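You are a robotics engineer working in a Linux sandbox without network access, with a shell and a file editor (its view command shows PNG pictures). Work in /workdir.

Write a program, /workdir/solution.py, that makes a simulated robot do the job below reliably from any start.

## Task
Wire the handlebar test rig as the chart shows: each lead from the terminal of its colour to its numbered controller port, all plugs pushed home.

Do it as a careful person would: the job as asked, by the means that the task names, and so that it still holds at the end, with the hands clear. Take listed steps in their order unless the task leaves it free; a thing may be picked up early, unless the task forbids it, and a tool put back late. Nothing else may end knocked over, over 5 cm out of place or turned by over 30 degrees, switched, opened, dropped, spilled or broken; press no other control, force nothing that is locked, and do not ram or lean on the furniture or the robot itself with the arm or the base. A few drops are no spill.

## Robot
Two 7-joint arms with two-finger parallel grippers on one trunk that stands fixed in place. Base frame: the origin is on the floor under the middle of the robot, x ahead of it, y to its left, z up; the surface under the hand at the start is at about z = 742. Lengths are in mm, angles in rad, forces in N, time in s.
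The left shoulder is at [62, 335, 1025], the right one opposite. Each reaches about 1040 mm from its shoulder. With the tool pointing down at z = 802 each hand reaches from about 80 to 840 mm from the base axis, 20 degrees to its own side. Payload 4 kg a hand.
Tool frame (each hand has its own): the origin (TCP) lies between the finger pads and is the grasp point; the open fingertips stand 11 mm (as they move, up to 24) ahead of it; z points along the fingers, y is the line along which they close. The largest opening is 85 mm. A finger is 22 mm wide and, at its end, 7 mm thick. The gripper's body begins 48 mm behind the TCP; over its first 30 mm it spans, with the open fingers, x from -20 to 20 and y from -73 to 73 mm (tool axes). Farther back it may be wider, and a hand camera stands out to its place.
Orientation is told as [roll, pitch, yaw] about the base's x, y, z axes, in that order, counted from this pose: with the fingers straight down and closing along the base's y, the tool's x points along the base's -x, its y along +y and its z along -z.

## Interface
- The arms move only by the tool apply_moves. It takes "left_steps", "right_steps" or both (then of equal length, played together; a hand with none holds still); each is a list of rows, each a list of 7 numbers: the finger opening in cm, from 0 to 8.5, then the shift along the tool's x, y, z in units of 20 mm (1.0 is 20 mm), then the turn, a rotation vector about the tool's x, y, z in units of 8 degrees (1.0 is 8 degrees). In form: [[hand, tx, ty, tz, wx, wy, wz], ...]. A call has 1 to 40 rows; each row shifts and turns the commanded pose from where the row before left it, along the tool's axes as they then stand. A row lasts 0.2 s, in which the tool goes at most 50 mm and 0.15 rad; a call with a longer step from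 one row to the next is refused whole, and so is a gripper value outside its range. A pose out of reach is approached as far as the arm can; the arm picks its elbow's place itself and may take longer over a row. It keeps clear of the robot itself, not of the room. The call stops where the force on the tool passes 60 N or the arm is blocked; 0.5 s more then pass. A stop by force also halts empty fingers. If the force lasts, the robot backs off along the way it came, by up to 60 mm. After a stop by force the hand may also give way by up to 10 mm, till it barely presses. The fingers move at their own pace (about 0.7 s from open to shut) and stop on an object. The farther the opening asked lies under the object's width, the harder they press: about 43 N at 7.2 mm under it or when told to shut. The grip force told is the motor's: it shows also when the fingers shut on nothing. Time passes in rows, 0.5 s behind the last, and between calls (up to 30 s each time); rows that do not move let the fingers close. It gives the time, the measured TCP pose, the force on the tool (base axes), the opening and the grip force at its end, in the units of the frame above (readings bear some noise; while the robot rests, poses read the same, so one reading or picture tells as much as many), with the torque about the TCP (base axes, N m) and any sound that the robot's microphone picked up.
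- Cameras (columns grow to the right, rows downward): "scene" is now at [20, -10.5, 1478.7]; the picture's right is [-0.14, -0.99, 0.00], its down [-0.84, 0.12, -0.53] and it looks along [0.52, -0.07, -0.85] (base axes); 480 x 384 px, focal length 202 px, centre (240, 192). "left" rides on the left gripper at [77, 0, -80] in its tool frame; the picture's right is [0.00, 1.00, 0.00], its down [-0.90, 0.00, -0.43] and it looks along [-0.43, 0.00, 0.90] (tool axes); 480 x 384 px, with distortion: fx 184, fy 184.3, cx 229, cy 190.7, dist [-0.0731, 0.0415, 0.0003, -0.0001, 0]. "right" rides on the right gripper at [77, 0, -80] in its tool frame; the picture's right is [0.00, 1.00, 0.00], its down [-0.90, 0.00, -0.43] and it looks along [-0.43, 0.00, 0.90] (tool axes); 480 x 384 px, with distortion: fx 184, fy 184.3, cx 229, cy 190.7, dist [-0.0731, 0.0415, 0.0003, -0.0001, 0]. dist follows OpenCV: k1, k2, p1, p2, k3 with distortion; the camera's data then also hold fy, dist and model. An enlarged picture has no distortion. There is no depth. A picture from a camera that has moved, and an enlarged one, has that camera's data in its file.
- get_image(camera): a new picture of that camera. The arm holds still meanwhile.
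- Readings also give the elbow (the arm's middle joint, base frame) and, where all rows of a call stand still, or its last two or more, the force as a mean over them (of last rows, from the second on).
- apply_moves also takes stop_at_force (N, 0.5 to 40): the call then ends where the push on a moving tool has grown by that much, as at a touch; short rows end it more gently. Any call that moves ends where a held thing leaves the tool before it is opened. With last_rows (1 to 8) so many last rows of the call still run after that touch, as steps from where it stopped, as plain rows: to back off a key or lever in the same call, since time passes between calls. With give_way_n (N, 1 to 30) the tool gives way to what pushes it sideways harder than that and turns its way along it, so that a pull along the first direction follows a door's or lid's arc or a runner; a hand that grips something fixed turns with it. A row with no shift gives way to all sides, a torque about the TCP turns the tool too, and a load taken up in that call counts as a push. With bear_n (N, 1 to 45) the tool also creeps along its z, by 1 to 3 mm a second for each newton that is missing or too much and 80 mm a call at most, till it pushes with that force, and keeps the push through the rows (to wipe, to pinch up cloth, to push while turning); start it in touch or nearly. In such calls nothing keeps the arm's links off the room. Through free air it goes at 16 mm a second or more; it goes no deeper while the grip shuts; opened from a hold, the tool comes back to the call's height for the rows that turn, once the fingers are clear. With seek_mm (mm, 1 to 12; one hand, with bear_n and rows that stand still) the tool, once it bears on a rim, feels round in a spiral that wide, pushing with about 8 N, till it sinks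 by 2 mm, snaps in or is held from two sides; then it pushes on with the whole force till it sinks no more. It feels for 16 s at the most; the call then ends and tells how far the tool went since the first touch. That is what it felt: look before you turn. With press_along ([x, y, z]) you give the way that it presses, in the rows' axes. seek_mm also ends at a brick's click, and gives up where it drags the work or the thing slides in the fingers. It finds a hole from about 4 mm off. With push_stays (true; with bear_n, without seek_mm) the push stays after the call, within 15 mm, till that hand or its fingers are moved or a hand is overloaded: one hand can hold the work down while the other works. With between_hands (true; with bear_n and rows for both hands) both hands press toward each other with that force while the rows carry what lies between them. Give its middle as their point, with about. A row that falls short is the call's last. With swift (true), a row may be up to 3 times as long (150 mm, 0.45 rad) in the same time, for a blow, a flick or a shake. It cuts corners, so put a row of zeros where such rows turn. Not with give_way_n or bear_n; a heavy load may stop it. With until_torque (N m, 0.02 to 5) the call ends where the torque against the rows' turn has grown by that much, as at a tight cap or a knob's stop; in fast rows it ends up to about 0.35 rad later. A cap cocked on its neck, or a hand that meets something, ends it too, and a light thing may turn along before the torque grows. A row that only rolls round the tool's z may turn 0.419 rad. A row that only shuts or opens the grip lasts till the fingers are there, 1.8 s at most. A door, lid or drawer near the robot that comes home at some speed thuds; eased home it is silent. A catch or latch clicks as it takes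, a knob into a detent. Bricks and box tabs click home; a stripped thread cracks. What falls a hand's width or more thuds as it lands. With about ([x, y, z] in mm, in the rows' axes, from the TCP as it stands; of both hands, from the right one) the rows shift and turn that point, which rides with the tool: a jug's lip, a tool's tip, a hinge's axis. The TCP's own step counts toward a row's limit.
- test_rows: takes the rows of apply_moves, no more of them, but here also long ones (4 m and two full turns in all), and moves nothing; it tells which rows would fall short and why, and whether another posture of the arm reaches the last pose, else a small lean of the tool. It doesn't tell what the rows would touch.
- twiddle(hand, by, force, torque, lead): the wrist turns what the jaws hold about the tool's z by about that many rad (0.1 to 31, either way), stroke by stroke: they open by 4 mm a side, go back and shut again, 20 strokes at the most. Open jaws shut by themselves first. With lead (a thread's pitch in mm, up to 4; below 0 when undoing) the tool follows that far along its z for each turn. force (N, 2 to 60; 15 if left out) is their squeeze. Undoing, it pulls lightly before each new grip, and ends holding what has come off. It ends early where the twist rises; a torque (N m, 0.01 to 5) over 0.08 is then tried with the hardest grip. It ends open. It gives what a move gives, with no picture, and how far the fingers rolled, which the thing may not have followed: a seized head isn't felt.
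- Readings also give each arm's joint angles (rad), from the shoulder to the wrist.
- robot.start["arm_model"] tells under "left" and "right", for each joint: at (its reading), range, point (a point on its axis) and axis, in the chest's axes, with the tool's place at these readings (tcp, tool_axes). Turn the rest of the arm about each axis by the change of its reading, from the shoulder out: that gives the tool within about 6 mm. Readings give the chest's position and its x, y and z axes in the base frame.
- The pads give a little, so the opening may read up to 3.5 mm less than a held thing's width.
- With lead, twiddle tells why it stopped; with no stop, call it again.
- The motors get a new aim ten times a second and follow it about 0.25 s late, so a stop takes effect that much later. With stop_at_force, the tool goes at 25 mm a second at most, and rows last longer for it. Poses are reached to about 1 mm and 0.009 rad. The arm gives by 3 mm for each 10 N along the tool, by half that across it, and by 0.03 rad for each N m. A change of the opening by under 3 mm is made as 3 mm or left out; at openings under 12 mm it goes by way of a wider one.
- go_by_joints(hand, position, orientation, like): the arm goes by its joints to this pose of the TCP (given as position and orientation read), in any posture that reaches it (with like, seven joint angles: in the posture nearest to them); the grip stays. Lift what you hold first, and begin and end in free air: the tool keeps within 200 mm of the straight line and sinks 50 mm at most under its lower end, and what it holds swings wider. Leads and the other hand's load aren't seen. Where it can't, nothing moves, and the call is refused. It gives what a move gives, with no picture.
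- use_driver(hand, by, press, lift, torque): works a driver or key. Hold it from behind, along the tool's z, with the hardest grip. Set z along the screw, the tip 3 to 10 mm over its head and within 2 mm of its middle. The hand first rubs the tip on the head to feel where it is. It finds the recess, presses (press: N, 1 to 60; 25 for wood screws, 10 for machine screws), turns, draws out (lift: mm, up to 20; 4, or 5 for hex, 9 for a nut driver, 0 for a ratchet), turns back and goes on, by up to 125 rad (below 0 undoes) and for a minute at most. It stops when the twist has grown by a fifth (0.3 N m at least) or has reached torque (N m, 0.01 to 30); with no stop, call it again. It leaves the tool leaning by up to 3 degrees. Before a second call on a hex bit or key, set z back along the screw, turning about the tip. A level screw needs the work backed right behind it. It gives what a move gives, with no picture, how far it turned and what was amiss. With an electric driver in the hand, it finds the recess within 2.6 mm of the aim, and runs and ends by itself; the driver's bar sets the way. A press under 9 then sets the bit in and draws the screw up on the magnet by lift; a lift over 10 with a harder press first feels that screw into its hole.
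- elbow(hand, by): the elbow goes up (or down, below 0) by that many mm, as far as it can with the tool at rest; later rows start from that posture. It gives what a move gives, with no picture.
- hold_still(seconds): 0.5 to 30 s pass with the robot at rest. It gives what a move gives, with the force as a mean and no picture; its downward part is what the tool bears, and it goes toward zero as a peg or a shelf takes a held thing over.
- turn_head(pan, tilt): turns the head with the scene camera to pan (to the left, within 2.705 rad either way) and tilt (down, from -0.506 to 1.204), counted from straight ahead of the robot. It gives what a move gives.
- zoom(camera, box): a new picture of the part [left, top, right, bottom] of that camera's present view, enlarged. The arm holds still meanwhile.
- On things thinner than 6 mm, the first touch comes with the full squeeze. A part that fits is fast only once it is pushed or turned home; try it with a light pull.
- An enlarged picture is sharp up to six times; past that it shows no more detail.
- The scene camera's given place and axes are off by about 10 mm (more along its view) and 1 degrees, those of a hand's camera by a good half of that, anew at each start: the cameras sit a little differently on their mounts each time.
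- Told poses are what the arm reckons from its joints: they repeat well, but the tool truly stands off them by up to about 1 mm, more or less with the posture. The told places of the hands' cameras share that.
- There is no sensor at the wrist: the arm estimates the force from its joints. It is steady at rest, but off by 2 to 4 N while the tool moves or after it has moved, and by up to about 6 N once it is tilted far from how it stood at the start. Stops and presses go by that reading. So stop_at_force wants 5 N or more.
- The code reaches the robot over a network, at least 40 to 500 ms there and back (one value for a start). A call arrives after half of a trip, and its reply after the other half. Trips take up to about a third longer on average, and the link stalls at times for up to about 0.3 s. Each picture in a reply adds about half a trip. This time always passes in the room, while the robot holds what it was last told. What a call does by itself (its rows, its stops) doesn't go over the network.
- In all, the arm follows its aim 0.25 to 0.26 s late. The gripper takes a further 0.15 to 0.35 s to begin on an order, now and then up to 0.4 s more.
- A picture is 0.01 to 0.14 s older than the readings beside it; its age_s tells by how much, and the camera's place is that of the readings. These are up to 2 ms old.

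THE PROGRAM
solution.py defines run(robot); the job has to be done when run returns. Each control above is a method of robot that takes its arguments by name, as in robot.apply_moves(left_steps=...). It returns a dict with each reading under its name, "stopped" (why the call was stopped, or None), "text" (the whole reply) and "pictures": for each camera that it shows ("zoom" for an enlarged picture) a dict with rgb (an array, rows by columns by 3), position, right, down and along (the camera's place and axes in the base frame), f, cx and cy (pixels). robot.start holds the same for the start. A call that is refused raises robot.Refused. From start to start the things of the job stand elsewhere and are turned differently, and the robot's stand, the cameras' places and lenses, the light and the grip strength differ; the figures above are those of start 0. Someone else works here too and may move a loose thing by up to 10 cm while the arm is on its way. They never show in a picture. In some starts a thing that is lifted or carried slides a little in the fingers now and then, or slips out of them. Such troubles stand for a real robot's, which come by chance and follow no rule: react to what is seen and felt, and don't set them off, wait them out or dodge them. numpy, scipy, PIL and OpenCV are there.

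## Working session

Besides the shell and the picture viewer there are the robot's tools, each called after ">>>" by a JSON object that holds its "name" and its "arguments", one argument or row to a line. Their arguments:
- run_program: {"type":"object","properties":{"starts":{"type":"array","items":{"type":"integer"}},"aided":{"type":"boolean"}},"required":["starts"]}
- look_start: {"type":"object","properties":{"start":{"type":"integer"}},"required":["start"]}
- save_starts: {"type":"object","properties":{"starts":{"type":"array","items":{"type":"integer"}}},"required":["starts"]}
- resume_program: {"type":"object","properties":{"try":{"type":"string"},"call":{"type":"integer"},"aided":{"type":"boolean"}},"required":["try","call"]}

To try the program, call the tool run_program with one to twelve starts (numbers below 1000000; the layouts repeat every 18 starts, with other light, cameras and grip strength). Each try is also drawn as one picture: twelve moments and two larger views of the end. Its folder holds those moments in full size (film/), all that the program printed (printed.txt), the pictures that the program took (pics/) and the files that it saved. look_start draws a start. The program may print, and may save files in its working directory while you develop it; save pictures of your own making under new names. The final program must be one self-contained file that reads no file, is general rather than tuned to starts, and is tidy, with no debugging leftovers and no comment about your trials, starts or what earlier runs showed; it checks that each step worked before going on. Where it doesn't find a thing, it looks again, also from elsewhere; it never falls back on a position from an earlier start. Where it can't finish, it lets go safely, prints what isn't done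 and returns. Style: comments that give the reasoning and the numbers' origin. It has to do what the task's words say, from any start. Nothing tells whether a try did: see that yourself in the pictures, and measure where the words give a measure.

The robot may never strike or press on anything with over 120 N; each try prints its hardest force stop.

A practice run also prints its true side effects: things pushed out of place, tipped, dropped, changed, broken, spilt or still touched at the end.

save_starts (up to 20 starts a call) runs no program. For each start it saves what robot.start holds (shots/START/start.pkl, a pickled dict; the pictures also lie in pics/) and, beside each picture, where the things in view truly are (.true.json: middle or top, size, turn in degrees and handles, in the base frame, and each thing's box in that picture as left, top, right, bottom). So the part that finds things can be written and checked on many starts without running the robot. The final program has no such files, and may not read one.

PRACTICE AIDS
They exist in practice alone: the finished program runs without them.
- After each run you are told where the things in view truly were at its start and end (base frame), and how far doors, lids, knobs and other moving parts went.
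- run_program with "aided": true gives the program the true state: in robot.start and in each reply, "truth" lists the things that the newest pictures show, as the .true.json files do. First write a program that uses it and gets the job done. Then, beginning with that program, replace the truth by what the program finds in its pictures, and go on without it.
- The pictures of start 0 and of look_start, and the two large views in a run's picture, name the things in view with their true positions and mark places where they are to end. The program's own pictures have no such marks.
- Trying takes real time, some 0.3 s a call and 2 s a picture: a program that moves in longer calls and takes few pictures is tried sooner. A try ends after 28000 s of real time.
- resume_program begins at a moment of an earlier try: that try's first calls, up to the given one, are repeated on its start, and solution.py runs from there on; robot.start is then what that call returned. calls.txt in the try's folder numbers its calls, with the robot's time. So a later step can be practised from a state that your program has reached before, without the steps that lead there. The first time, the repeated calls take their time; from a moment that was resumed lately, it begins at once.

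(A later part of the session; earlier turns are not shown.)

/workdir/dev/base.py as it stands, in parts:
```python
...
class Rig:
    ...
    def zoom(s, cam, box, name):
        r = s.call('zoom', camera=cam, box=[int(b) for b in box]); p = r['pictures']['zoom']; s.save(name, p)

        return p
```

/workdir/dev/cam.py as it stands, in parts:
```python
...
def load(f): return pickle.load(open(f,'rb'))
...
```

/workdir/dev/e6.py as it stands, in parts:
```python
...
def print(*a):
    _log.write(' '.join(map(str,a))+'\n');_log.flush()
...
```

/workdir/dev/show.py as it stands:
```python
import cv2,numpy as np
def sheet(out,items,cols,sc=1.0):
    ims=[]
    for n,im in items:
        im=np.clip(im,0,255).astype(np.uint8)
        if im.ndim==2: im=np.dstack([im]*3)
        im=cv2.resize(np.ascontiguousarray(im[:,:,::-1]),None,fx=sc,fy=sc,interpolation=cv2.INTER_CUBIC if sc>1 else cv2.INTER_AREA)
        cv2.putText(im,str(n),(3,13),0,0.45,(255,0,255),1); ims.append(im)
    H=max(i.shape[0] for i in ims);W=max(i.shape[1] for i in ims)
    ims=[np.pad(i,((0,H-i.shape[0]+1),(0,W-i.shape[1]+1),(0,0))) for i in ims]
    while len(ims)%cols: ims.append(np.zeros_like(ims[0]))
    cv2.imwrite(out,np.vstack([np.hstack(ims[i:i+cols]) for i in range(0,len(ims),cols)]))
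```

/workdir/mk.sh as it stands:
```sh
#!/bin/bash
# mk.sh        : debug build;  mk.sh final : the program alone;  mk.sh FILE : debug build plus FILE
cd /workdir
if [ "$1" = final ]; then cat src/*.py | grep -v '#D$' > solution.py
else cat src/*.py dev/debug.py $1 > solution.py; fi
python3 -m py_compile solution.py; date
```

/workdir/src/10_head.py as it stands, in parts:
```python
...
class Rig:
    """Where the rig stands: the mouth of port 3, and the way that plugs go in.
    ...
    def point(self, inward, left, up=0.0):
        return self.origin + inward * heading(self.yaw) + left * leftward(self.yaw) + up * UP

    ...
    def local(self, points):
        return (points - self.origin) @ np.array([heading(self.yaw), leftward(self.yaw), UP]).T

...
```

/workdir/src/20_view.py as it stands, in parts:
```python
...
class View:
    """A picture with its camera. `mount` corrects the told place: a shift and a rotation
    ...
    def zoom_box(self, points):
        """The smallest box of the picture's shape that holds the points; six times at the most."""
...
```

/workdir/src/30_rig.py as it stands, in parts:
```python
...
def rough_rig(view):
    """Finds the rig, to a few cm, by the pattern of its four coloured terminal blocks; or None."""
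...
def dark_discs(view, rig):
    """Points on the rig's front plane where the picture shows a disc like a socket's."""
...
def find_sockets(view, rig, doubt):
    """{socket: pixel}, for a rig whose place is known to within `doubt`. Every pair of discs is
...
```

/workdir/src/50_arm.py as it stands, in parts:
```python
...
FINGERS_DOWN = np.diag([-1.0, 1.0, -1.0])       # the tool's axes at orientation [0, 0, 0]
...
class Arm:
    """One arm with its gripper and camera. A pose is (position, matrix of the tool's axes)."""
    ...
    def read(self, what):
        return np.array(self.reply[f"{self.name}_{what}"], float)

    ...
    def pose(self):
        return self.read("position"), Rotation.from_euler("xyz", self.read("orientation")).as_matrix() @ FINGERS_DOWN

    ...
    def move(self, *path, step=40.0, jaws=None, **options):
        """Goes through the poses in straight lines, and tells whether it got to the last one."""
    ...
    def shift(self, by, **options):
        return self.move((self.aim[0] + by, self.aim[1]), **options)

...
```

```bash
cd /workdir && cat dev/debug.py dev/lib.py dev/t15.py dev/ov2.py dev/lg.py; ls runs | tail -30; ls shots | head -100
```

```text
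import pickle as _pickle, traceback as _tb
np.set_printoptions(precision=2, suppress=True, linewidth=200, legacy='1.25')
_log = open('log.txt', 'w')
_REC = []
def log(*a):
    _log.write('[%d] ' % _Spy.n + ' '.join(('%.2f' % x if isinstance(x, (float, np.floating)) else str(x)) for x in a) + '\n'); _log.flush()
class _Spy:
    n = 0
    def __init__(s, r):
        s._r = r; s.start = r.start; s.Refused = r.Refused; s.state = {}
    def __getattr__(s, name):
        def f(**k):
            r = getattr(s._r, name)(**k)
            if name != 'test_rows': _Spy.n += 1
            s.state.update({a: b for a, b in r.items() if a.split('_')[0] in ('left', 'right', 'clock')})
            if r.get('heard') and 'snap' not in str(r.get('heard')): log('HEARD', r['heard'])
            if r.get('stopped') and 'as much as was asked' not in r['stopped']: log('STOP', r['stopped'])
            if name != 'test_rows' and 'out of reach' in r['text']: log('SHORT', [l for l in r['text'].split('\n') if 'out of reach' in l][0][-120:])
            if r.get('pictures'):
                import inspect
                who = [x.function for x in inspect.stack()[1:7]]
                for c, p in r['pictures'].items():
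                    _REC.append(dict(n=_Spy.n, cam=k.get('camera'), who=who, state=dict(s.state), truth=r.get('truth'),
                                     pic={a: b for a, b in p.items() if a != 'rgb'}, jpg=cv2.imencode('.png', p['rgb'])[1]))
            return r
        return f
_run = run
_JOBS = []
_init = Job.__init__
def _init2(self, robot):
    _JOBS.append(self); _init(self, robot)
Job.__init__ = _init2
def run(robot):
    try:
        _run(_Spy(robot))
    except Exception:
        log(_tb.format_exc()); print('CRASH')
    j = _JOBS[0]
    cal = {a.name: (a.mount, a.rig and (a.rig.origin, a.rig.yaw)) for a in j.hands}
    sv = getattr(j, 'survey', None)
    cal['scene'] = (sv and sv.scene_mount, sv and (sv.rig.origin, sv.rig.yaw))
    cal['chart'] = (sv and sv.chart, None)
    _pickle.dump(dict(rec=_REC, cal=cal), open('rec.pkl', 'wb'))
import glob,json,pickle,sys,time
_src=''.join(open(f).read() for f in sorted(glob.glob('/workdir/src/*.py')))
exec(compile(_src,'core','exec'))
np.set_printoptions(precision=2,suppress=True,linewidth=170)
def loadpic(f):
    d=json.load(open(f[:-4]+'.json'))
    d={k:(np.array(v) if isinstance(v,list) else v) for k,v in d.items()}
    d['rgb']=cv2.imread(f)[:,:,::-1].copy()
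    return d
exec(open('/workdir/dev/show.py').read())
def log(*a): print(*a)
def loadrun(run):
    D=pickle.load(open(run+'/rec.pkl','rb'))
    for r in D['rec']:
        r['pic']['rgb']=cv2.imdecode(r.pop('jpg'),1)
        m=D['cal'][r['cam']][0]
        r['view']=View(r['pic'],np.zeros(6) if m is None else m)
    D['rig']={k:Rig(*v[1]) for k,v in D['cal'].items() if v[1]}
    return D
exec(open('dev/lib.py').read())
items=[]
for run in sys.argv[1:]:
    D=pickle.load(open(run+'/rec.pkl','rb'))
    for r in D['rec']: r['pic']['rgb']=cv2.imdecode(r.pop('jpg'),1)
    v=View(D['rec'][0]['pic']); rig=rough_rig(v); print(run,rig)
    items.append(('scene',v.rgb))
    for r in [r for r in D['rec'] if 'calibrate' in r['who']][:3]:
        v=View(r['pic']); d=dark_discs(v,rig); im=v.rgb.copy()
        print(rig.local(d).round(),rig.local(v.onto_level(d,rig.origin[2])).round()[:,:2].tolist())
        for p in v.project(d): cv2.circle(im,tuple(p.astype(int)),3,(255,0,255),-1)
        items.append((r['n'],im))
sheet('v/a.png',items,4,0.85)
# overviews at given call numbers: ov2.py START:n,n ...   (run prefix in $R)
exec(open('dev/lib.py').read())
import os
def ortho(views,rig,ahead=(-400,30),across=(-460,470),step=1.0,z=6):
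    grid=plane_grid(rig.point(0,0,z-42),-heading(rig.yaw),(-ahead[1],-ahead[0]),-leftward(rig.yaw),(-across[1],-across[0]),step)
    out=np.zeros(grid.shape,np.float32)
    for v in views:
        im,sh=v.sample(grid); out[sh]=im[sh]
    return out
items=[]
for a in sys.argv[1:]:
    s,ns=a.split(':'); D=loadrun('runs/%s_start%s'%(os.environ['R'],s)); rig=D['rig']['scene']
    ov=[r for r in D['rec'] if 'overview' in r['who'] and 'bench_views' in r['who']]
    pairs=list(zip(ov[::2],ov[1::2]))
    if ns=='all': sel=pairs
    elif '-' in ns: sel=[p for p in pairs if int(ns.split('-')[0])<=p[1]['n']<=int(ns.split('-')[1])]
    else: sel=[min(pairs,key=lambda p:abs(p[1]['n']-int(n))) for n in ns.split(',')]
    for x,y in sel: items.append(('%s %d'%(s,y['n']),ortho([x['view'],y['view']],rig)))
cols=int(os.environ.get('C',3))
sheet('v/a.png',items,cols,1700/cols/931)
import sys,re
# condensed log; -t: only the steps with trouble
only='-t' in sys.argv
for run in [a for a in sys.argv[1:] if a!='-t']:
    print('#####',run)
    out=[]
    for l in open(run+'/log.txt'):
        l=l.rstrip(); m=re.match(r'\[(\d+)\] (.*)',l); n,t=(m.groups() if m else ('',l))
        t=re.sub(r'\[ +','[',re.sub(r'(?<=\S)  +',' ',t))
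        if t.startswith('cal '):
            if out and out[-1].startswith('cal '+t.split()[1]): out[-1]=t
            else: out.append(t)
        elif t.startswith('  seat'):
            w=t.split(); g,b,c,d=float(w[2]),float(w[4]),float(w[5]),float(w[6])
            if abs(g)>2 or c<0.7 or b+d<0.9: out.append('  seat? '+' '.join(w[1:]))
        elif t.startswith('  push'):
            w=t.split(); s=' %.1f@%.0f%s'%(float(w[2]),float(w[3]),'' if w[4]=='None' else '!')
            if '|push' in out[-1].split('|h')[-1]: out[-1]+=s
            else: out[-1]+=' |push'+s
        elif t.startswith('loose'):
            if not only: out.append(f'[{n}] '+re.sub(r"'(\w)\w+': ",r'\1',t).replace(', ',','))
        elif t.startswith('  hold'): out[-1]+=' |h'+t[6:].replace(' foreign 0.00','').replace(' own 1.00','').replace(' 0. ',' ')
        elif t.startswith('take') : out[-1]+=' |'+' '.join(t.split()[2:])
        elif t.startswith('  stopped'): out[-1]+=f' |[{n}] stopped '+' '.join(re.findall(r'\[[^\]]*\]',t))+(' LEFT TOOL' if 'left the tool' in t else '')
        elif t.startswith('  '): out[-1]+=' |'+t.strip()
        elif t.startswith('chart') or t.startswith('scene'): 
            if not only: out.append(t)
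        elif t.startswith('SHORT'): out[-1]+=' |SHORT'
        elif t.startswith('TROUBLE'): out[-1]+=f' |[{n}] '+t
        else: out.append(f'[{n}] '+t)
    if only: out=[o if re.search('TROUBLE|STOP|seek|HEARD|tow|relay|search|INSPECT|Error|seat',o) else o.split(' |')[0] for o in out if not o.startswith('cal')]
    print('\n'.join(out).replace('=== connect ','').replace('.00','')) 
002_start1
003_start0
004_start0
005_start0
006_start0
007_start2
009_start1
009_start12
009_start13
010_start2
011_start2
012_start1
012_start14
012_start17
012_start8
015_start118
015_start36
015_start39
015_start4
015_start41
015_start42
015_start43
015_start45
015_start47
015_start48
015_start49
015_start51
0
1
10
100
101
102
103
104
105
106
107
108
109
11
110
111
112
113
114
115
116
117
118
119
12
120
121
122
123
124
125
126
127
128
129
13
130
131
132
133
134
135
136
137
138
139
14
15
16
17
2
3
4
5
6
7
8
9
```

```bash
cd /workdir && python3 dev/lg.py -t runs/015_* 2>&1 | cut -c1-220 | head -120
```

```text
##### runs/015_start118
[31] go_by_joints refused
  seat? yellow -1 -1 0.41 0.88 0
[36] white white left 0
  seat? white -2.50 2 0.99 1 1
  seat? yellow -1 -1 0.41 0.87 0
[59] white 3 right 0
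[81] go_by_joints refused
  seat? 3 -2.50 0 0.92 1 1
  seat? yellow -1 -1 0.41 0.88 0
[84] blue blue right 0 |[-87.66 120.3 ] 18.39 1 |grip 0.52 12.0 |h [-1.02 0.99] -0.84 miss 0.55 |[94] stopped [-89.64 3.99 52.32] [1.2 3.4 -2.3] |[94] TROUBLE blue the hand was stopped on its way |[97] stopped [-93.14 4.
[105] blue blue right 0 |[-83.37 15.74] 2.98 0.60 |brush [5.52 9.3 ] -0.48 |grip 0.52 12.4 |h [-0.3 13.46] 31.40 miss 0.92 |back out |[117] stopped [-104.01 15.62 -12.98] [3. 2.2 2.2] |[117] TROUBLE blue the hand was sto
[121] STOP stopped in row 5 (right hand): the arm was blocked; the commanded pose is now the measured one
[122] STOP stopped (right hand): the force on the tool passed its limit at 67 N (the readings are from after the stop); the commanded pose is now the measured one
  seat? 3 -3 0 0.62 1 0.18
[124] === tow blue right 0 3 [-132.67 15.44 -36. ] [-50. 0. 0.]
[126] HEARD pop |[126] stopped [-125.83 7.88 43.62] [-1.2 -0.1 0.2] |[126] TROUBLE blue the hand was stopped on its way
[136] INSPECT 3 None
[137] white 3 right 0
  seat? 3 -2.50 0 0.91 1 1
[160] red red right 35
  seat? 3 -2.50 -1 0.94 1 1
[184] red 1 right 0
[210] green 4 right 0
[233] green green left 0
[258] yellow yellow right 0
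[281] yellow 5 right 0
[304] blue blue right 0
[331] blue 2 left 0 |[-110.06 191.5 ] 66.39 0.80 |brush [7.04 -6.35] 0.52 |grip 1.72 12.0 |h [-1.14 -6.84] -33.73 miss 2.56 own 0.51 |[342] TROUBLE blue the plug is not cleanly in the fingers
[348] blue 2 left 0 |[-108.63 192.22] 64.60 0.86 |brush [8.13 -3.86] 0.72 |grip 1.62 12.4 |h [-3.1 -3.29] -29.03 miss 1.29 own 0.56 |[359] TROUBLE blue the plug is not cleanly in the fingers
[365] === tow blue left 0 23 [-158.9 68.62 -36. ] [25. -43.3 0. ] |cord 0.82 2.8
[377] blue 2 left 0
##### runs/015_start36
[36] white white right 20
[58] white 3 right 0
[84] blue blue right 0
[106] blue 2 right 0
[131] green 4 right 0 |[-101.64 93.87] -30.81 1 |brush [0.54 -10.8 ] 0.10 |grip 4.90 12.4 |h [-2.85 -1.78] -5.32 miss 1.56 |back out |[145] stopped [-99.94 4.94 54.6 ] [3.5 4.8 -2.1] |[145] TROUBLE green the hand was sto
[155] green 4 right 0 |[-80.13 64.37] 1.79 1 |brush [0. 0.] 0.10 |grip 1.30 12.0 |h [0.06 0.76] -0.67 miss 0.84 |[168] stopped [-88.74 0.05 53.2 ] [0.9 3.3 -0.3] |[168] TROUBLE green the hand was stopped on its way
[178] === tow green right 0 3 [-199.61 96.29 -36. ] [-12.94 48.3 0. ] |cord 10.30 0.0 |[183] TROUBLE green the fingers did not close on the cord
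[189] red red right 20
[211] red 1 right 0
[233] yellow yellow right 0
[260] yellow 5 right 0 |[-167.25 -51.6 ] -155.82 0.73 |grip 0.80 12.8 |h: no fit 0.98 84.85 |[268] TROUBLE yellow the plug is not cleanly in the fingers
[274] yellow 5 right 0 |[-166.81 -52.5 ] -153.43 0.67 |grip 0.80 12.8 |h: no fit 1.14 83.30 |[282] TROUBLE yellow the plug is not cleanly in the fingers
[288] === tow yellow right 0 3 [-117.32 -46.05 -36. ] [43.3 -25. 0. ] |cord 3.60 0.0 |[293] TROUBLE yellow the fingers did not close on the cord
[299] yellow 5 right 0 |[-171.29 -52.44] -156.77 1 |grip 0.90 12.8 |h [3.79 -5.13] 22.87 miss 0.44 own 0.92 |h [4.18 -5.61] 23.08 miss 1.28 own 0.98 |[310] TROUBLE yellow the plug sits badly in the fingers
[320] === tow yellow right 0 3 [-188.85 -78.29 -36. ] [-43.3 25. 0. ] |cord 7.90 2.8
[332] yellow 5 right 0
[354] green 4 right 0
[379] green green left 0
##### runs/015_start39
[38] white white left 0
[61] white 3 right 0
[83] red red right 20
[105] red 1 right 0
[131] yellow yellow right 0
[154] === tow yellow right 0 16 [-126.91 20.39 -36. ] [-103.92 -60. 0. ] |cord 0.61 2.4
[166] yellow 5 right 0
[188] blue blue right 0
[213] === search blue [-66.69 216.83 -36. ] 102 1
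[213] blue 2 right 0
[239] green 4 right 0
[263] green green left 0
##### runs/015_start4
  seat? yellow -2 -3 0.49 0.71 0
[36] white white left 0
  seat? white -3 2 0.96 1 1
  seat? yellow -2 -3 0.47 0.71 0
[59] white 3 right 0
  seat? yellow -2 -3 0.50 0.71 0
[82] blue blue right 0
  seat? yellow -2 -3 0.50 0.71 0
[108] blue 2 left 0 |[-135.53 193.84] 56.60 0.74 |brush [9.16 -2.45] 0.12 |grip 4.62 12.0 |h [-4.74 10.93] 16.52 miss 2.13 |back out |[120] stopped [-143. 182.46 -12.78] [2.4 1.6 1.1] |[120] TROUBLE blue the hand was sto
  seat? yellow -2 -3 0.48 0.73 0
[126] blue 2 left 0 |[-139.13 188.4 ] 70.21 1 |brush [5.65 -2.03] 0.12 |grip 1.42 12.0 |h [-2.12 -7.09] -35.37 miss 2.10 own 0.74 |back out |[138] stopped [-141.2 184.25 -16.38] [0.2 -0.7 0.6] |[138] TROUBLE blue the han
  seat? yellow -2 -3 0.47 0.72 0
[144] === tow blue left 0 18 [-163.87 79.6 -36. ] [-103.92 -60. 0. ] |cord 0.52 2.9
  seat? yellow -2 -3 0.48 0.72 0
[156] blue 2 left 0
  seat? yellow -2 -3 0.47 0.71 0
[179] green 4 right 0
  seat? yellow -2 -3 0.50 0.72 0
[201] green green left 0
  seat? yellow -2 -3 0.47 0.72 0
[225] red red right 20
  seat? yellow -2 -3 0.44 0.74 0
[249] red 1 right 0
  seat? yellow -2 -3 0.45 0.74 0
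[275] yellow yellow right 0
[297] yellow 5 right 0
##### runs/015_start41
[36] white white left 0
  seat? white -2.50 2 0.95 1 1
[59] white 3 right 0
[82] blue blue right 0
[104] blue 2 left 0
[128] red red right 35
[151] red 1 right 0
[177] green 4 left 20
[204] green green left 0 |[-57.87 361.28] 72.60 1 |grip 1.92 12.1 |h: no boot 0.01 |[212] TROUBLE green the plug is not cleanly in the fingers
[218] green green left 0 |[-57.76 360.89] 73.19 1 |grip 2.42 12.1 |h: no boot 0.01 |[226] TROUBLE green the plug is not cleanly in the fingers
[232] === tow green left 0 37 [-139.25 174.93 -36. ] [48.3 -12.94 0. ] |cord 6.52 2.8
[244] green green left 0 |[-56.97 353.31] 66.39 0.91 |brush [-1.55 3.95] 1.42 |grip 6.42 0.0 |[254] TROUBLE green the fingers did not close on the plug
[260] yellow yellow right 0 |[-59.76 -126.28] 33.79 0.88 |grip 0.70 12.1 |h: no fit 23.06 305.87 |[268] TROUBLE yellow the plug is not cleanly in the fingers
[274] yellow yellow right 0 |[-59.31 -126.81] 34.39 0.93 |grip 0.60 12.1 |h [-4.74 1.62] -21.39 miss 1.57 foreign 0.02 own 0.88 |[284] stopped [-89.65 -240.36 53.3 ] [0.7 2.6 -3.2] |[284] TROUBLE yellow the hand was stop
[294] === tow yellow right 0 11 [-162.78 -224.12 -36. ] [-69.28 -40. 0. ] |cord 0.10 3.1
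[306] yellow 5 right 0
[333] yellow yellow right 0
[356] === tow green left 0 42 [-144.56 142.92 -36. ] [48.3 -12.94 0. ] |cord 0.62 3.1
[368] === tow green left 0 13 [-78.24 270.61 -36. ] [-0. -80. 0.] |cord 0.12 2.5
[380] === tow green left 0 29 [-169.36 156.65 -36. ] [12.94 -48.3 0. ] |cord 0.12 2.8
[392] green green left 0
##### runs/015_start42
[36] white white left 0
[59] white 3 left 0
[82] blue blue right 0
[102] STOP stopped in row 2 (right hand): it sank and bears again, or is held from two sides; the commanded pose is now the measured one |seek 9.12 snap stopped in row 2 (right hand): it sank and bears again, or is held 
[108] blue 2 left 0
[120] STOP stopped in row 2 (left hand): the held thing left the tool; the commanded pose is now the measured one |[120] stopped [-140.67 173.42 -15.83] [0.8 4.5 0.4] LEFT TOOL |[120] TROUBLE blue the hand was stopped on
```

```bash
cd /workdir && R=015 C=2 python3 dev/ov2.py 118:0 36:0 39:0 4:0 41:0 42:0 43:0 45:0 48:0 49:0
```

```text
(no output)
```

View /workdir/v/a.png

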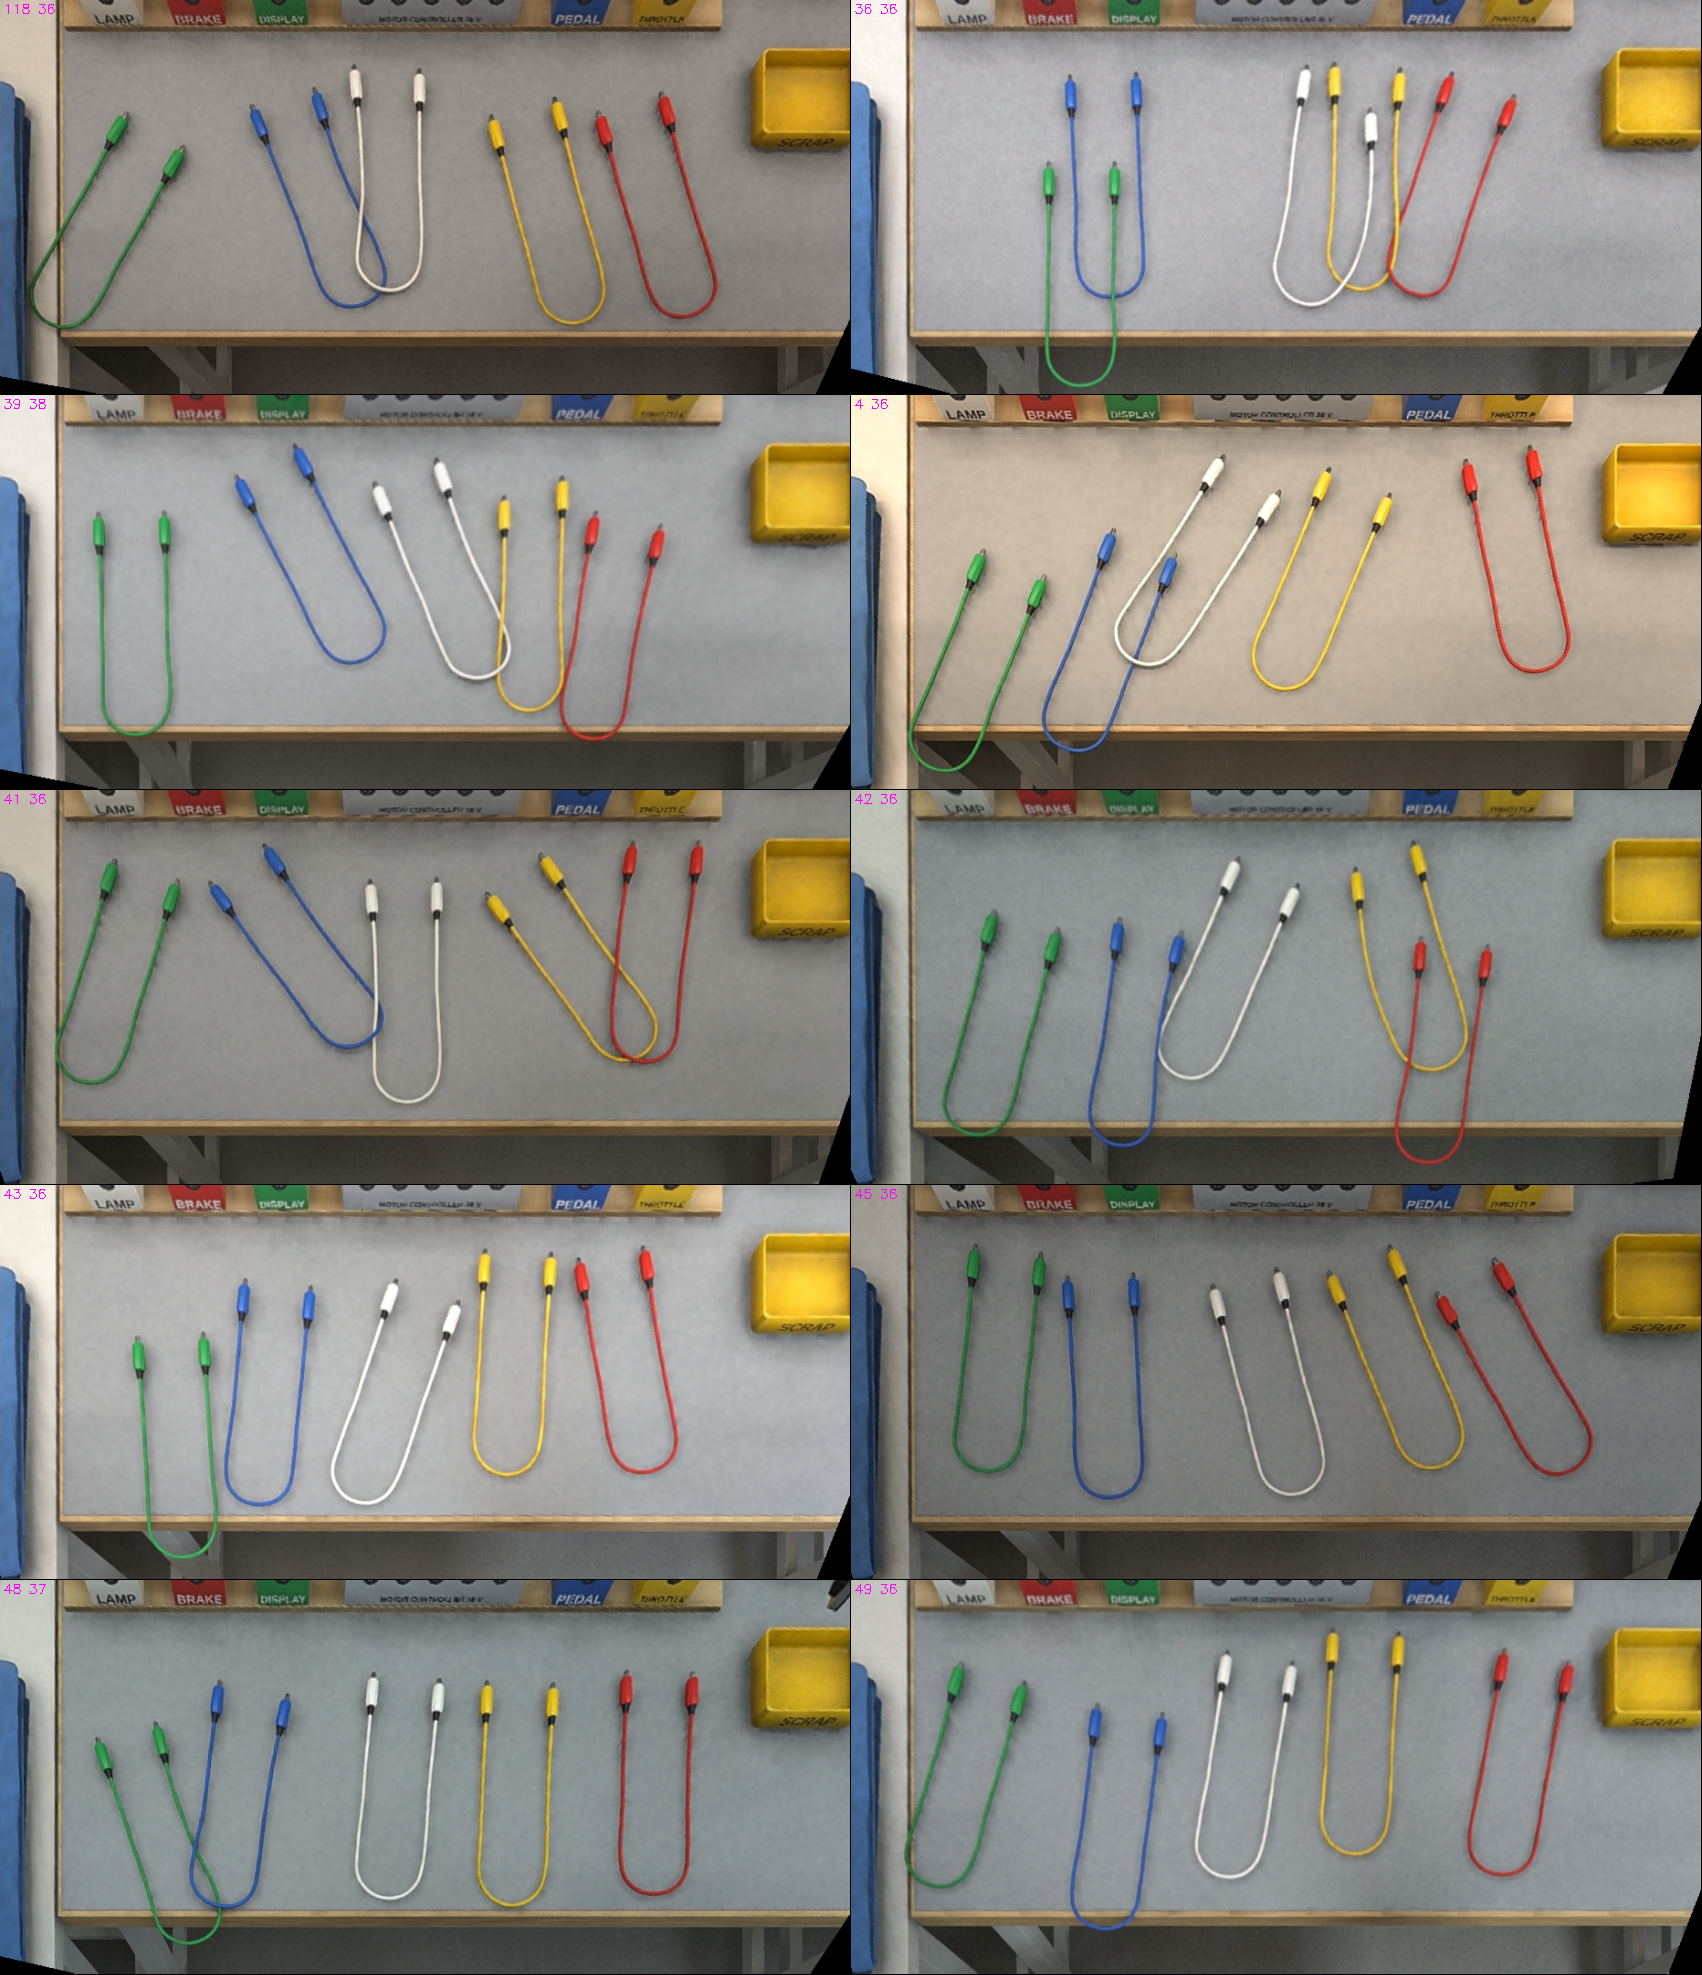

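```bash
cd /workdir && mkdir -p dev/old/src_v3 && cp src/*.py dev/old/src_v3/ && cat > dev/t16.py <<'EOF'
exec(open('dev/lib.py').read())
for run in sys.argv[1:]:
    D=pickle.load(open(run+'/rec.pkl','rb'))
    rec=[D['rec'][0]]+[r for r in D['rec'] if 'calibrate' in r['who']][:1]
    for r in rec: r['pic']['rgb']=cv2.imdecode(r.pop('jpg'),1)
    rig=rough_rig(View(rec[0]['pic'])); v=View(rec[1]['pic'])
    out=[]
    for s in range(-75,76,15):
        g=Rig(rig.point(s,0),rig.yaw)
        out.append((len(dark_discs(v,g)),len(find_sockets(v,g,50))))
    t=D['cal']['left'][1]
    print(run, t and rig.local(t[0]).round(), out)
EOF
python3 dev/t16.py runs/015_*; grep -h '  seat' runs/015_*/log.txt | awk '{printf "%.1f %.1f\n", $6+$8, $7}' | awk '{c[$1]++} END{for(k in c) print k, c[k]}' | sort -n | tr '\n' ';'; sed -n 115,124p runs/015_start118/calls.txt | cut -c1-200; grep -n -B6 -A1 'passed its limit' runs/015_start4[38]/log.txt | cut -c1-200
```

```text
runs/015_start118 [-18.  -6.  -0.] [(0, 0), (5, 5), (9, 9), (9, 9), (9, 9), (9, 9), (9, 9), (8, 0), (1, 0), (1, 0), (0, 0)]
runs/015_start36 [13. -6. -1.] [(0, 0), (0, 0), (4, 0), (6, 5), (9, 9), (9, 9), (9, 9), (9, 9), (9, 9), (8, 8), (3, 0)]
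runs/015_start39 [-13.   4.   0.] [(0, 0), (4, 4), (7, 7), (8, 8), (8, 8), (8, 8), (8, 8), (2, 0), (1, 0), (0, 0), (0, 0)]
runs/015_start4 [-12.   5.  -0.] [(2, 0), (6, 6), (8, 8), (8, 8), (8, 8), (8, 8), (7, 7), (4, 4), (2, 0), (0, 0), (0, 0)]
runs/015_start41 [-14.  -5.  -0.] [(0, 0), (5, 5), (9, 9), (9, 9), (9, 9), (9, 9), (9, 9), (8, 8), (2, 0), (0, 0), (2, 0)]
runs/015_start42 [-12.  10.  -1.] [(0, 0), (3, 0), (8, 8), (9, 9), (9, 9), (9, 9), (9, 9), (8, 8), (8, 0), (0, 0), (1, 0)]
runs/015_start43 [-31.  -4.  -0.] [(4, 4), (7, 7), (7, 7), (7, 7), (7, 7), (7, 7), (4, 0), (0, 0), (1, 0), (1, 0), (0, 0)]
runs/015_start45 [  9. -24.   0.] [(0, 0), (0, 0), (4, 0), (9, 9), (9, 9), (9, 9), (9, 9), (9, 9), (8, 8), (3, 0), (1, 0)]
runs/015_start47 None [(5, 5), (7, 7), (8, 8), (8, 8), (8, 8), (2, 0), (0, 0), (0, 0), (0, 0), (1, 0), (0, 0)]
runs/015_start48 [-3. -6. -0.] [(0, 0), (3, 0), (9, 9), (9, 9), (9, 9), (9, 9), (9, 9), (9, 9), (7, 0), (0, 0), (1, 0)]
runs/015_start49 [ 5. -8.  0.] [(0, 0), (2, 0), (8, 0), (9, 9), (9, 9), (9, 9), (9, 9), (8, 8), (2, 0), (1, 0), (0, 0)]
runs/015_start51 None [(7, 7), (7, 7), (7, 7), (5, 5), (3, 0), (0, 0), (0, 0), (2, 0), (0, 0), (2, 0), (1, 0)]
0.4 4;0.5 11;0.8 1;0.9 2;1.0 1;1.4 60;1.5 146;1.6 326;1.7 65;1.8 55;1.9 135;2.0 100;115 232.9 s apply_moves
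116 233.3 s zoom
117 235.6 s apply_moves
118 236.8 s apply_moves
119 238.7 s apply_moves
120 239.1 s zoom
121 241.5 s apply_moves
122 242.6 s apply_moves
123 244.3 s apply_moves
124 246.4 s apply_moves
runs/015_start43/log.txt-205-[316]   seat green 0.50 -1.00 0.57 1.00 1.00
runs/015_start43/log.txt-206-[316]   seat yellow 0.00 0.00 0.58 1.00 0.98
runs/015_start43/log.txt-207-[316]   seat 5 0.00 -1.00 0.57 1.00 0.99
runs/015_start43/log.txt-208-[316] loose {'blue': [(-104, 24, -9, 0.85), (-93, 205, 12, 0.76)]}
runs/015_start43/log.txt-209-[316] === tow blue right 0.00 6 [-153.29   33.71  -36.  ] [-56.57  56.57   0.  ]
runs/015_start43/log.txt-210-[321]   cord 1.40 2.9
runs/015_start43/log.txt:211:[326] STOP stopped in row 5 (right hand): the force on the tool passed its limit at 64 N (the readings are from after the stop); the commanded pose is now the measured one
runs/015_start43/log.txt-212-[329]   seat 3 1.50 1.00 0.84 1.00 1.00
--
runs/015_start48/log.txt-48-[91]   grip 0.73 11.9
runs/015_start48/log.txt-49-[92]   hold [0.28 0.   0.58] -0.44 miss 0.36 foreign 0.00 own 1.00
runs/015_start48/log.txt-50-[94]   stopped stopped in row 8 (right hand): the force on the tool changed by as much as was asked; the commanded pose now lies on the row's line, as far along as the tool
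runs/015_start48/log.txt-51-[94] TROUBLE blue the hand was stopped on its way
runs/015_start48/log.txt-52-[97]   stopped stopped in row 2 (right hand): the force on the tool changed by as much as was asked; the commanded pose now lies on the row's line, as far along as the tool
runs/015_start48/log.txt-53-[102] STOP stopped in row 5 (right hand): the arm was blocked; the commanded pose is now the measured one
runs/015_start48/log.txt:54:[103] STOP stopped (right hand): the force on the tool passed its limit at 68 N (the readings are from after the stop); the commanded pose is now the measured one
runs/015_start48/log.txt-55-[105]   seat 3 -3.00 -1.00 0.51 0.98 0.38
--
runs/015_start48/log.txt-267-[391]   grip 0.83 12.9
runs/015_start48/log.txt-268-[392]   hold [ 0.08  0.   -1.43] 9.41 miss 0.16 foreign 0.00 own 1.00
runs/015_start48/log.txt-269-[392]   back out
runs/015_start48/log.txt-270-[395]   stopped stopped in row 13 (right hand): the force on the tool changed by as much as was asked; the commanded pose now lies on the row's line, as far along as the t
runs/015_start48/log.txt-271-[395] TROUBLE red the hand was stopped on its way
runs/015_start48/log.txt-272-[398]   stopped stopped in row 4 (right hand): the force on the tool changed by as much as was asked; the commanded pose now lies on the row's line, as far along as the to
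runs/015_start48/log.txt:273:[403] STOP stopped in row 5 (right hand): the force on the tool passed its limit at 60 N (the readings are from after the stop); the commanded pose is now the measured one
runs/015_start48/log.txt-274-[406]   seat 3 2.00 1.00 0.85 1.00 1.00
```

```bash
cd /workdir && cat > dev/x1.py <<'EOF'

def run(robot):
    h = Arm(robot, 'right')
    print(h.pose[0], h.read('opening'), h.read('wrist_force'))
    scene = View(robot.get_image(camera='scene')['pictures']['scene'])
    def snap(name):
        p = h.pose[0]
        pts = [p + np.array([x, y, z]) for x in (-120, 120) for y in (-120, 120) for z in (-40, 40)]
        a = robot.zoom(camera='scene', box=scene.zoom_box(pts))['pictures']['zoom']['rgb']
        b = robot.get_image(camera='right')['pictures']['right']['rgb']
        c = robot.get_image(camera='left')['pictures']['left']['rgb']
        cv2.imwrite(name + '.png', np.hstack([cv2.resize(x, (600, 480)) for x in (a, b, c)])[:, :, ::-1])
    l = Arm(robot, 'left')
    p = h.pose[0]
    ax = Rotation.from_euler('ZY', [-1.0, np.radians(-45)]).as_matrix() @ FINGERS_DOWN
    print(l.move((p + np.array([-110, 170, 90]), ax)))
    h.jaws = float(h.read('opening'))
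    snap('h0')
    ok = h.shift(np.array([0, 0, 150.0]), stop_at_force=10.0, step=20)
    print(ok, h.pose[0], h.read('wrist_force'), h.reply['stopped'])
    snap('h1')
EOF
./mk.sh dev/x1.py
```

```text
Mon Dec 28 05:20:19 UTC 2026
```

>>> {"name": "resume_program", "arguments": {
  "try": "015_start118",
  "call": 120
}}

```text
start 118: the program ran to its end; ended at 245 s after 9 calls; force stops 0; side effects: none; picture: runs/016_start118/film.png
truly, at the start (base frame, mm): white rig lead middle [442.0, -17.0, 746.0]; white lead plug middle [573.0, 20.0, 748.0], turned -85.0 degrees; white lead plug middle [568.0, -50.0, 748.0], turned -90.0 degrees; red rig lead middle [411.0, -324.0, 745.0]; red lead plug middle [523.0, -252.0, 748.0], turned -73.0 degrees; red lead plug middle [545.0, -321.0, 748.0], turned -73.0 degrees; green rig lead middle [395.0, 315.0, 744.0]; green lead plug middle [524.0, 282.0, 748.0], turned -120.0 degrees; green lead plug middle [488.0, 220.0, 748.0], turned -120.0 degrees; blue rig lead middle [420.0, 46.0, 745.0]; blue lead plug middle [531.0, 126.0, 748.0], turned -68.0 degrees; blue lead plug middle [549.0, 59.0, 748.0], turned -72.0 degrees; yellow rig lead middle [405.0, -203.0, 745.0]; yellow lead plug middle [519.0, -134.0, 748.0], turned -74.0 degrees; yellow lead plug middle [539.0, -203.0, 748.0], turned -74.0 degrees; folded blue t-shirt middle [406.0, 514.0, 769.0], turned -89.0 degrees
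truly, at the end (base frame, mm): white rig lead middle [541.0, 90.0, 763.0]; white lead plug middle [622.0, 278.0, 784.0], turned -87.0 degrees; white lead plug middle [622.0, -61.0, 783.0], turned -89.0 degrees; red rig lead middle [411.0, -324.0, 745.0]; red lead plug middle [523.0, -252.0, 748.0], turned -73.0 degrees; red lead plug middle [545.0, -321.0, 748.0], turned -73.0 degrees; green rig lead middle [395.0, 315.0, 744.0]; green lead plug middle [524.0, 282.0, 748.0], turned -120.0 degrees; green lead plug middle [488.0, 220.0, 748.0], turned -120.0 degrees; blue rig lead middle [422.0, 15.0, 745.0]; blue lead plug middle [531.0, 126.0, 748.0], turned -68.0 degrees; blue lead plug middle [556.0, -48.0, 748.0], turned -90.0 degrees; yellow rig lead middle [405.0, -203.0, 745.0]; yellow lead plug middle [519.0, -134.0, 748.0], turned -74.0 degrees; yellow lead plug middle [539.0, -203.0, 748.0], turned -74.0 degrees; folded blue t-shirt middle [406.0, 514.0, 769.0], turned -89.0 degrees
[545.3 -46.9 770.5] 12.0 [-0.9  1.8  0.5]
True
True [544.8 -47.5 920.2] [ 0.4  1.  -0.4] None
```

```bash
cd /workdir && python3 -c "
import cv2,numpy as np
cv2.imwrite('v/a.png',np.vstack([cv2.imread('runs/016_start118/h%d.png'%i) for i in (0,1)]))"; grep -n -A12 '^\[11[0-9]\]' runs/015_start118/log.txt | cut -c1-230 | head -24; sed -n 108,126p runs/015_start118/calls.txt | tr '\n' ';'
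```

```text
61:[115]   grip 0.52 12.4
62:[116]   hold [-0.3   0.   13.46] 31.40 miss 0.92 foreign 0.00 own 1.00
63:[116]   back out
64:[117]   stopped stopped in row 2 (right hand): the force on the tool changed by as much as was asked; the commanded pose now lies on the row's line, as far along as the tool got [-104.01   15.62  -12.98] [3.  2.2 2.2]
65:[117] TROUBLE blue the hand was stopped on its way
66-[121] STOP stopped in row 5 (right hand): the arm was blocked; the commanded pose is now the measured one
67-[122] STOP stopped (right hand): the force on the tool passed its limit at 67 N (the readings are from after the stop); the commanded pose is now the measured one
68-[124]   seat 3 -3.00 0.00 0.62 1.00 0.18
69-[124]   seat white -1.50 -2.00 0.97 1.00 0.00
70-[124] loose {'red': [(-92, -259, 15, 0.96), (-113, -191, 15, 0.9)], 'green': [(-149, 280, -28, 0.94), (-112, 342, -28, 0.97)], 'blue': [(-98, 17, 1, 0.98), (-105, 187, 22, 0.96)], 'yellow': [(-98, -142, 14, 0.95), (-117, -73, 1
71-[124] === tow blue right 0.00 3 [-132.67   15.44  -36.  ] [-50.   0.   0.]
72-[126] HEARD pop
73-[126]   stopped stopped in row 2 (right hand): the force on the tool changed by as much as was asked; the commanded pose now lies on the row's line, as far along as the tool got [-125.83    7.88   43.62] [-1.2 -0.1  0.2]
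74-[126] TROUBLE blue the hand was stopped on its way
75-[132]   seat white -0.50 -2.00 0.97 1.00 1.00
76-[136] INSPECT 3 None
77-[137] loose {'white': [(-67, -17, -11, 1.0)], 'red': [(-92, -259, 14, 0.92), (-113, -191, 15, 0.94)], 'green': [(-149, 280, -28, 0.94), (-112, 342, -28, 0.96)], 'blue': [(-99, 16, 2, 0.85), (-105, 187, 22, 0.97)], 'yellow': [(-
108 219.2 s zoom;109 221.0 s test_rows;110 224.1 s apply_moves;111 224.5 s zoom;112 226.7 s apply_moves;113 227.8 s apply_moves;114 231.4 s apply_moves;115 232.9 s apply_moves;116 233.3 s zoom;117 235.6 s apply_moves;118 236.8 s apply_moves;119 238.7 s apply_moves;120 239.1 s zoom;121 241.5 s apply_moves;122 242.6 s apply_moves;123 244.3 s apply_moves;124 246.4 s apply_moves;125 248.2 s apply_moves;126 249.9 s go_by_joints;
```

View /workdir/v/a.png

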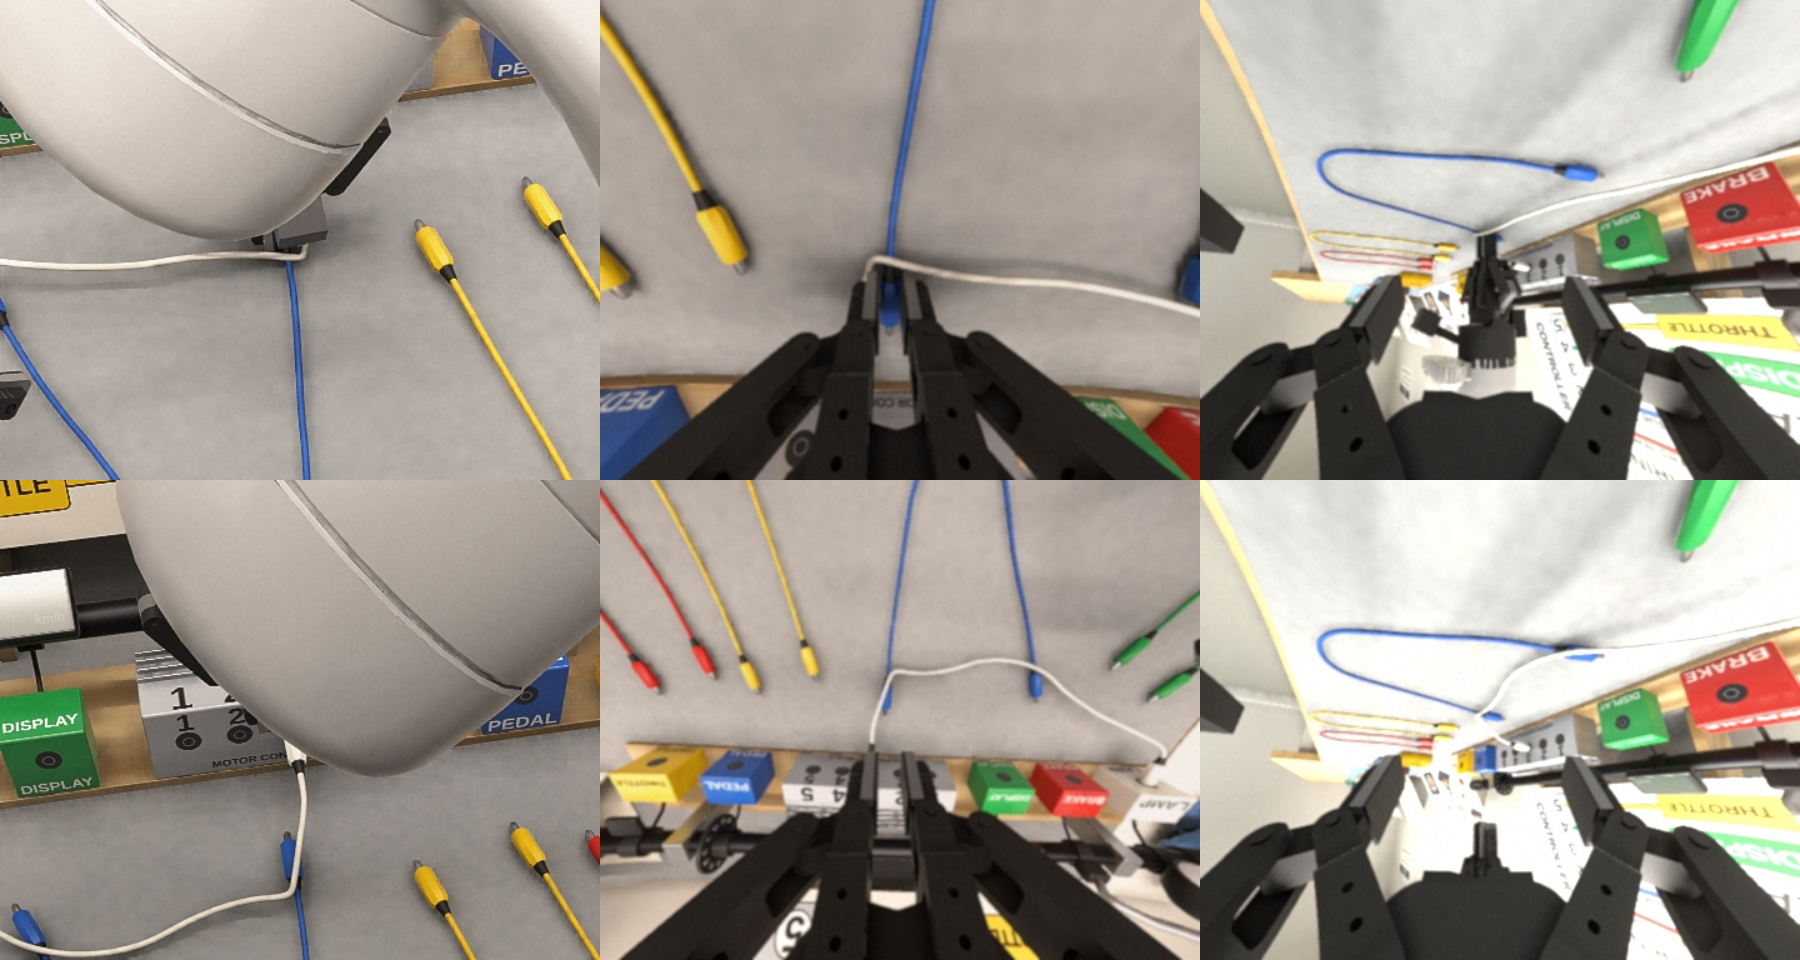

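>>> {"name": "resume_program", "arguments": {
  "try": "015_start118",
  "call": 124
}}

```text
start 118: the program ran to its end; ended at 251 s after 9 calls; force stops 0; side effects: none; picture: runs/017_start118/film.png
truly, at the start (base frame, mm): white rig lead middle [442.0, -17.0, 746.0]; white lead plug middle [573.0, 20.0, 748.0], turned -85.0 degrees; white lead plug middle [568.0, -50.0, 748.0], turned -90.0 degrees; red rig lead middle [411.0, -324.0, 745.0]; red lead plug middle [523.0, -252.0, 748.0], turned -73.0 degrees; red lead plug middle [545.0, -321.0, 748.0], turned -73.0 degrees; green rig lead middle [395.0, 315.0, 744.0]; green lead plug middle [524.0, 282.0, 748.0], turned -120.0 degrees; green lead plug middle [488.0, 220.0, 748.0], turned -120.0 degrees; blue rig lead middle [420.0, 46.0, 745.0]; blue lead plug middle [531.0, 126.0, 748.0], turned -68.0 degrees; blue lead plug middle [549.0, 59.0, 748.0], turned -72.0 degrees; yellow rig lead middle [405.0, -203.0, 745.0]; yellow lead plug middle [519.0, -134.0, 748.0], turned -74.0 degrees; yellow lead plug middle [539.0, -203.0, 748.0], turned -74.0 degrees; folded blue t-shirt middle [406.0, 514.0, 769.0], turned -89.0 degrees
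truly, at the end (base frame, mm): white rig lead middle [540.0, 90.0, 763.0]; white lead plug middle [622.0, 278.0, 784.0], turned -86.0 degrees; white lead plug middle [622.0, -61.0, 783.0], turned -89.0 degrees; red rig lead middle [411.0, -324.0, 745.0]; red lead plug middle [523.0, -252.0, 748.0], turned -73.0 degrees; red lead plug middle [545.0, -321.0, 748.0], turned -73.0 degrees; green rig lead middle [395.0, 315.0, 744.0]; green lead plug middle [524.0, 282.0, 748.0], turned -120.0 degrees; green lead plug middle [488.0, 220.0, 748.0], turned -120.0 degrees; blue rig lead middle [419.0, 16.0, 745.0]; blue lead plug middle [531.0, 126.0, 748.0], turned -67.0 degrees; blue lead plug middle [551.0, -49.0, 748.0], turned -90.0 degrees; yellow rig lead middle [405.0, -203.0, 745.0]; yellow lead plug middle [519.0, -134.0, 748.0], turned -74.0 degrees; yellow lead plug middle [539.0, -203.0, 748.0], turned -74.0 degrees; folded blue t-shirt middle [406.0, 514.0, 769.0], turned -89.0 degrees
[537.4 -47.  836.3] 35.6 [-0.5  0.3 -0.5]
True
True [538.1 -47.  985.8] [ 0.6 -0.2 -0.2] None
```

```bash
cd /workdir && python3 -c "
import cv2,numpy as np,glob
d=sorted(glob.glob('runs/017*'))[-1]
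cv2.imwrite('v/a.png',np.vstack([cv2.imread(d+'/h%d.png'%i) for i in (0,1)])[:,600:])"
```

```text
(no output)
```

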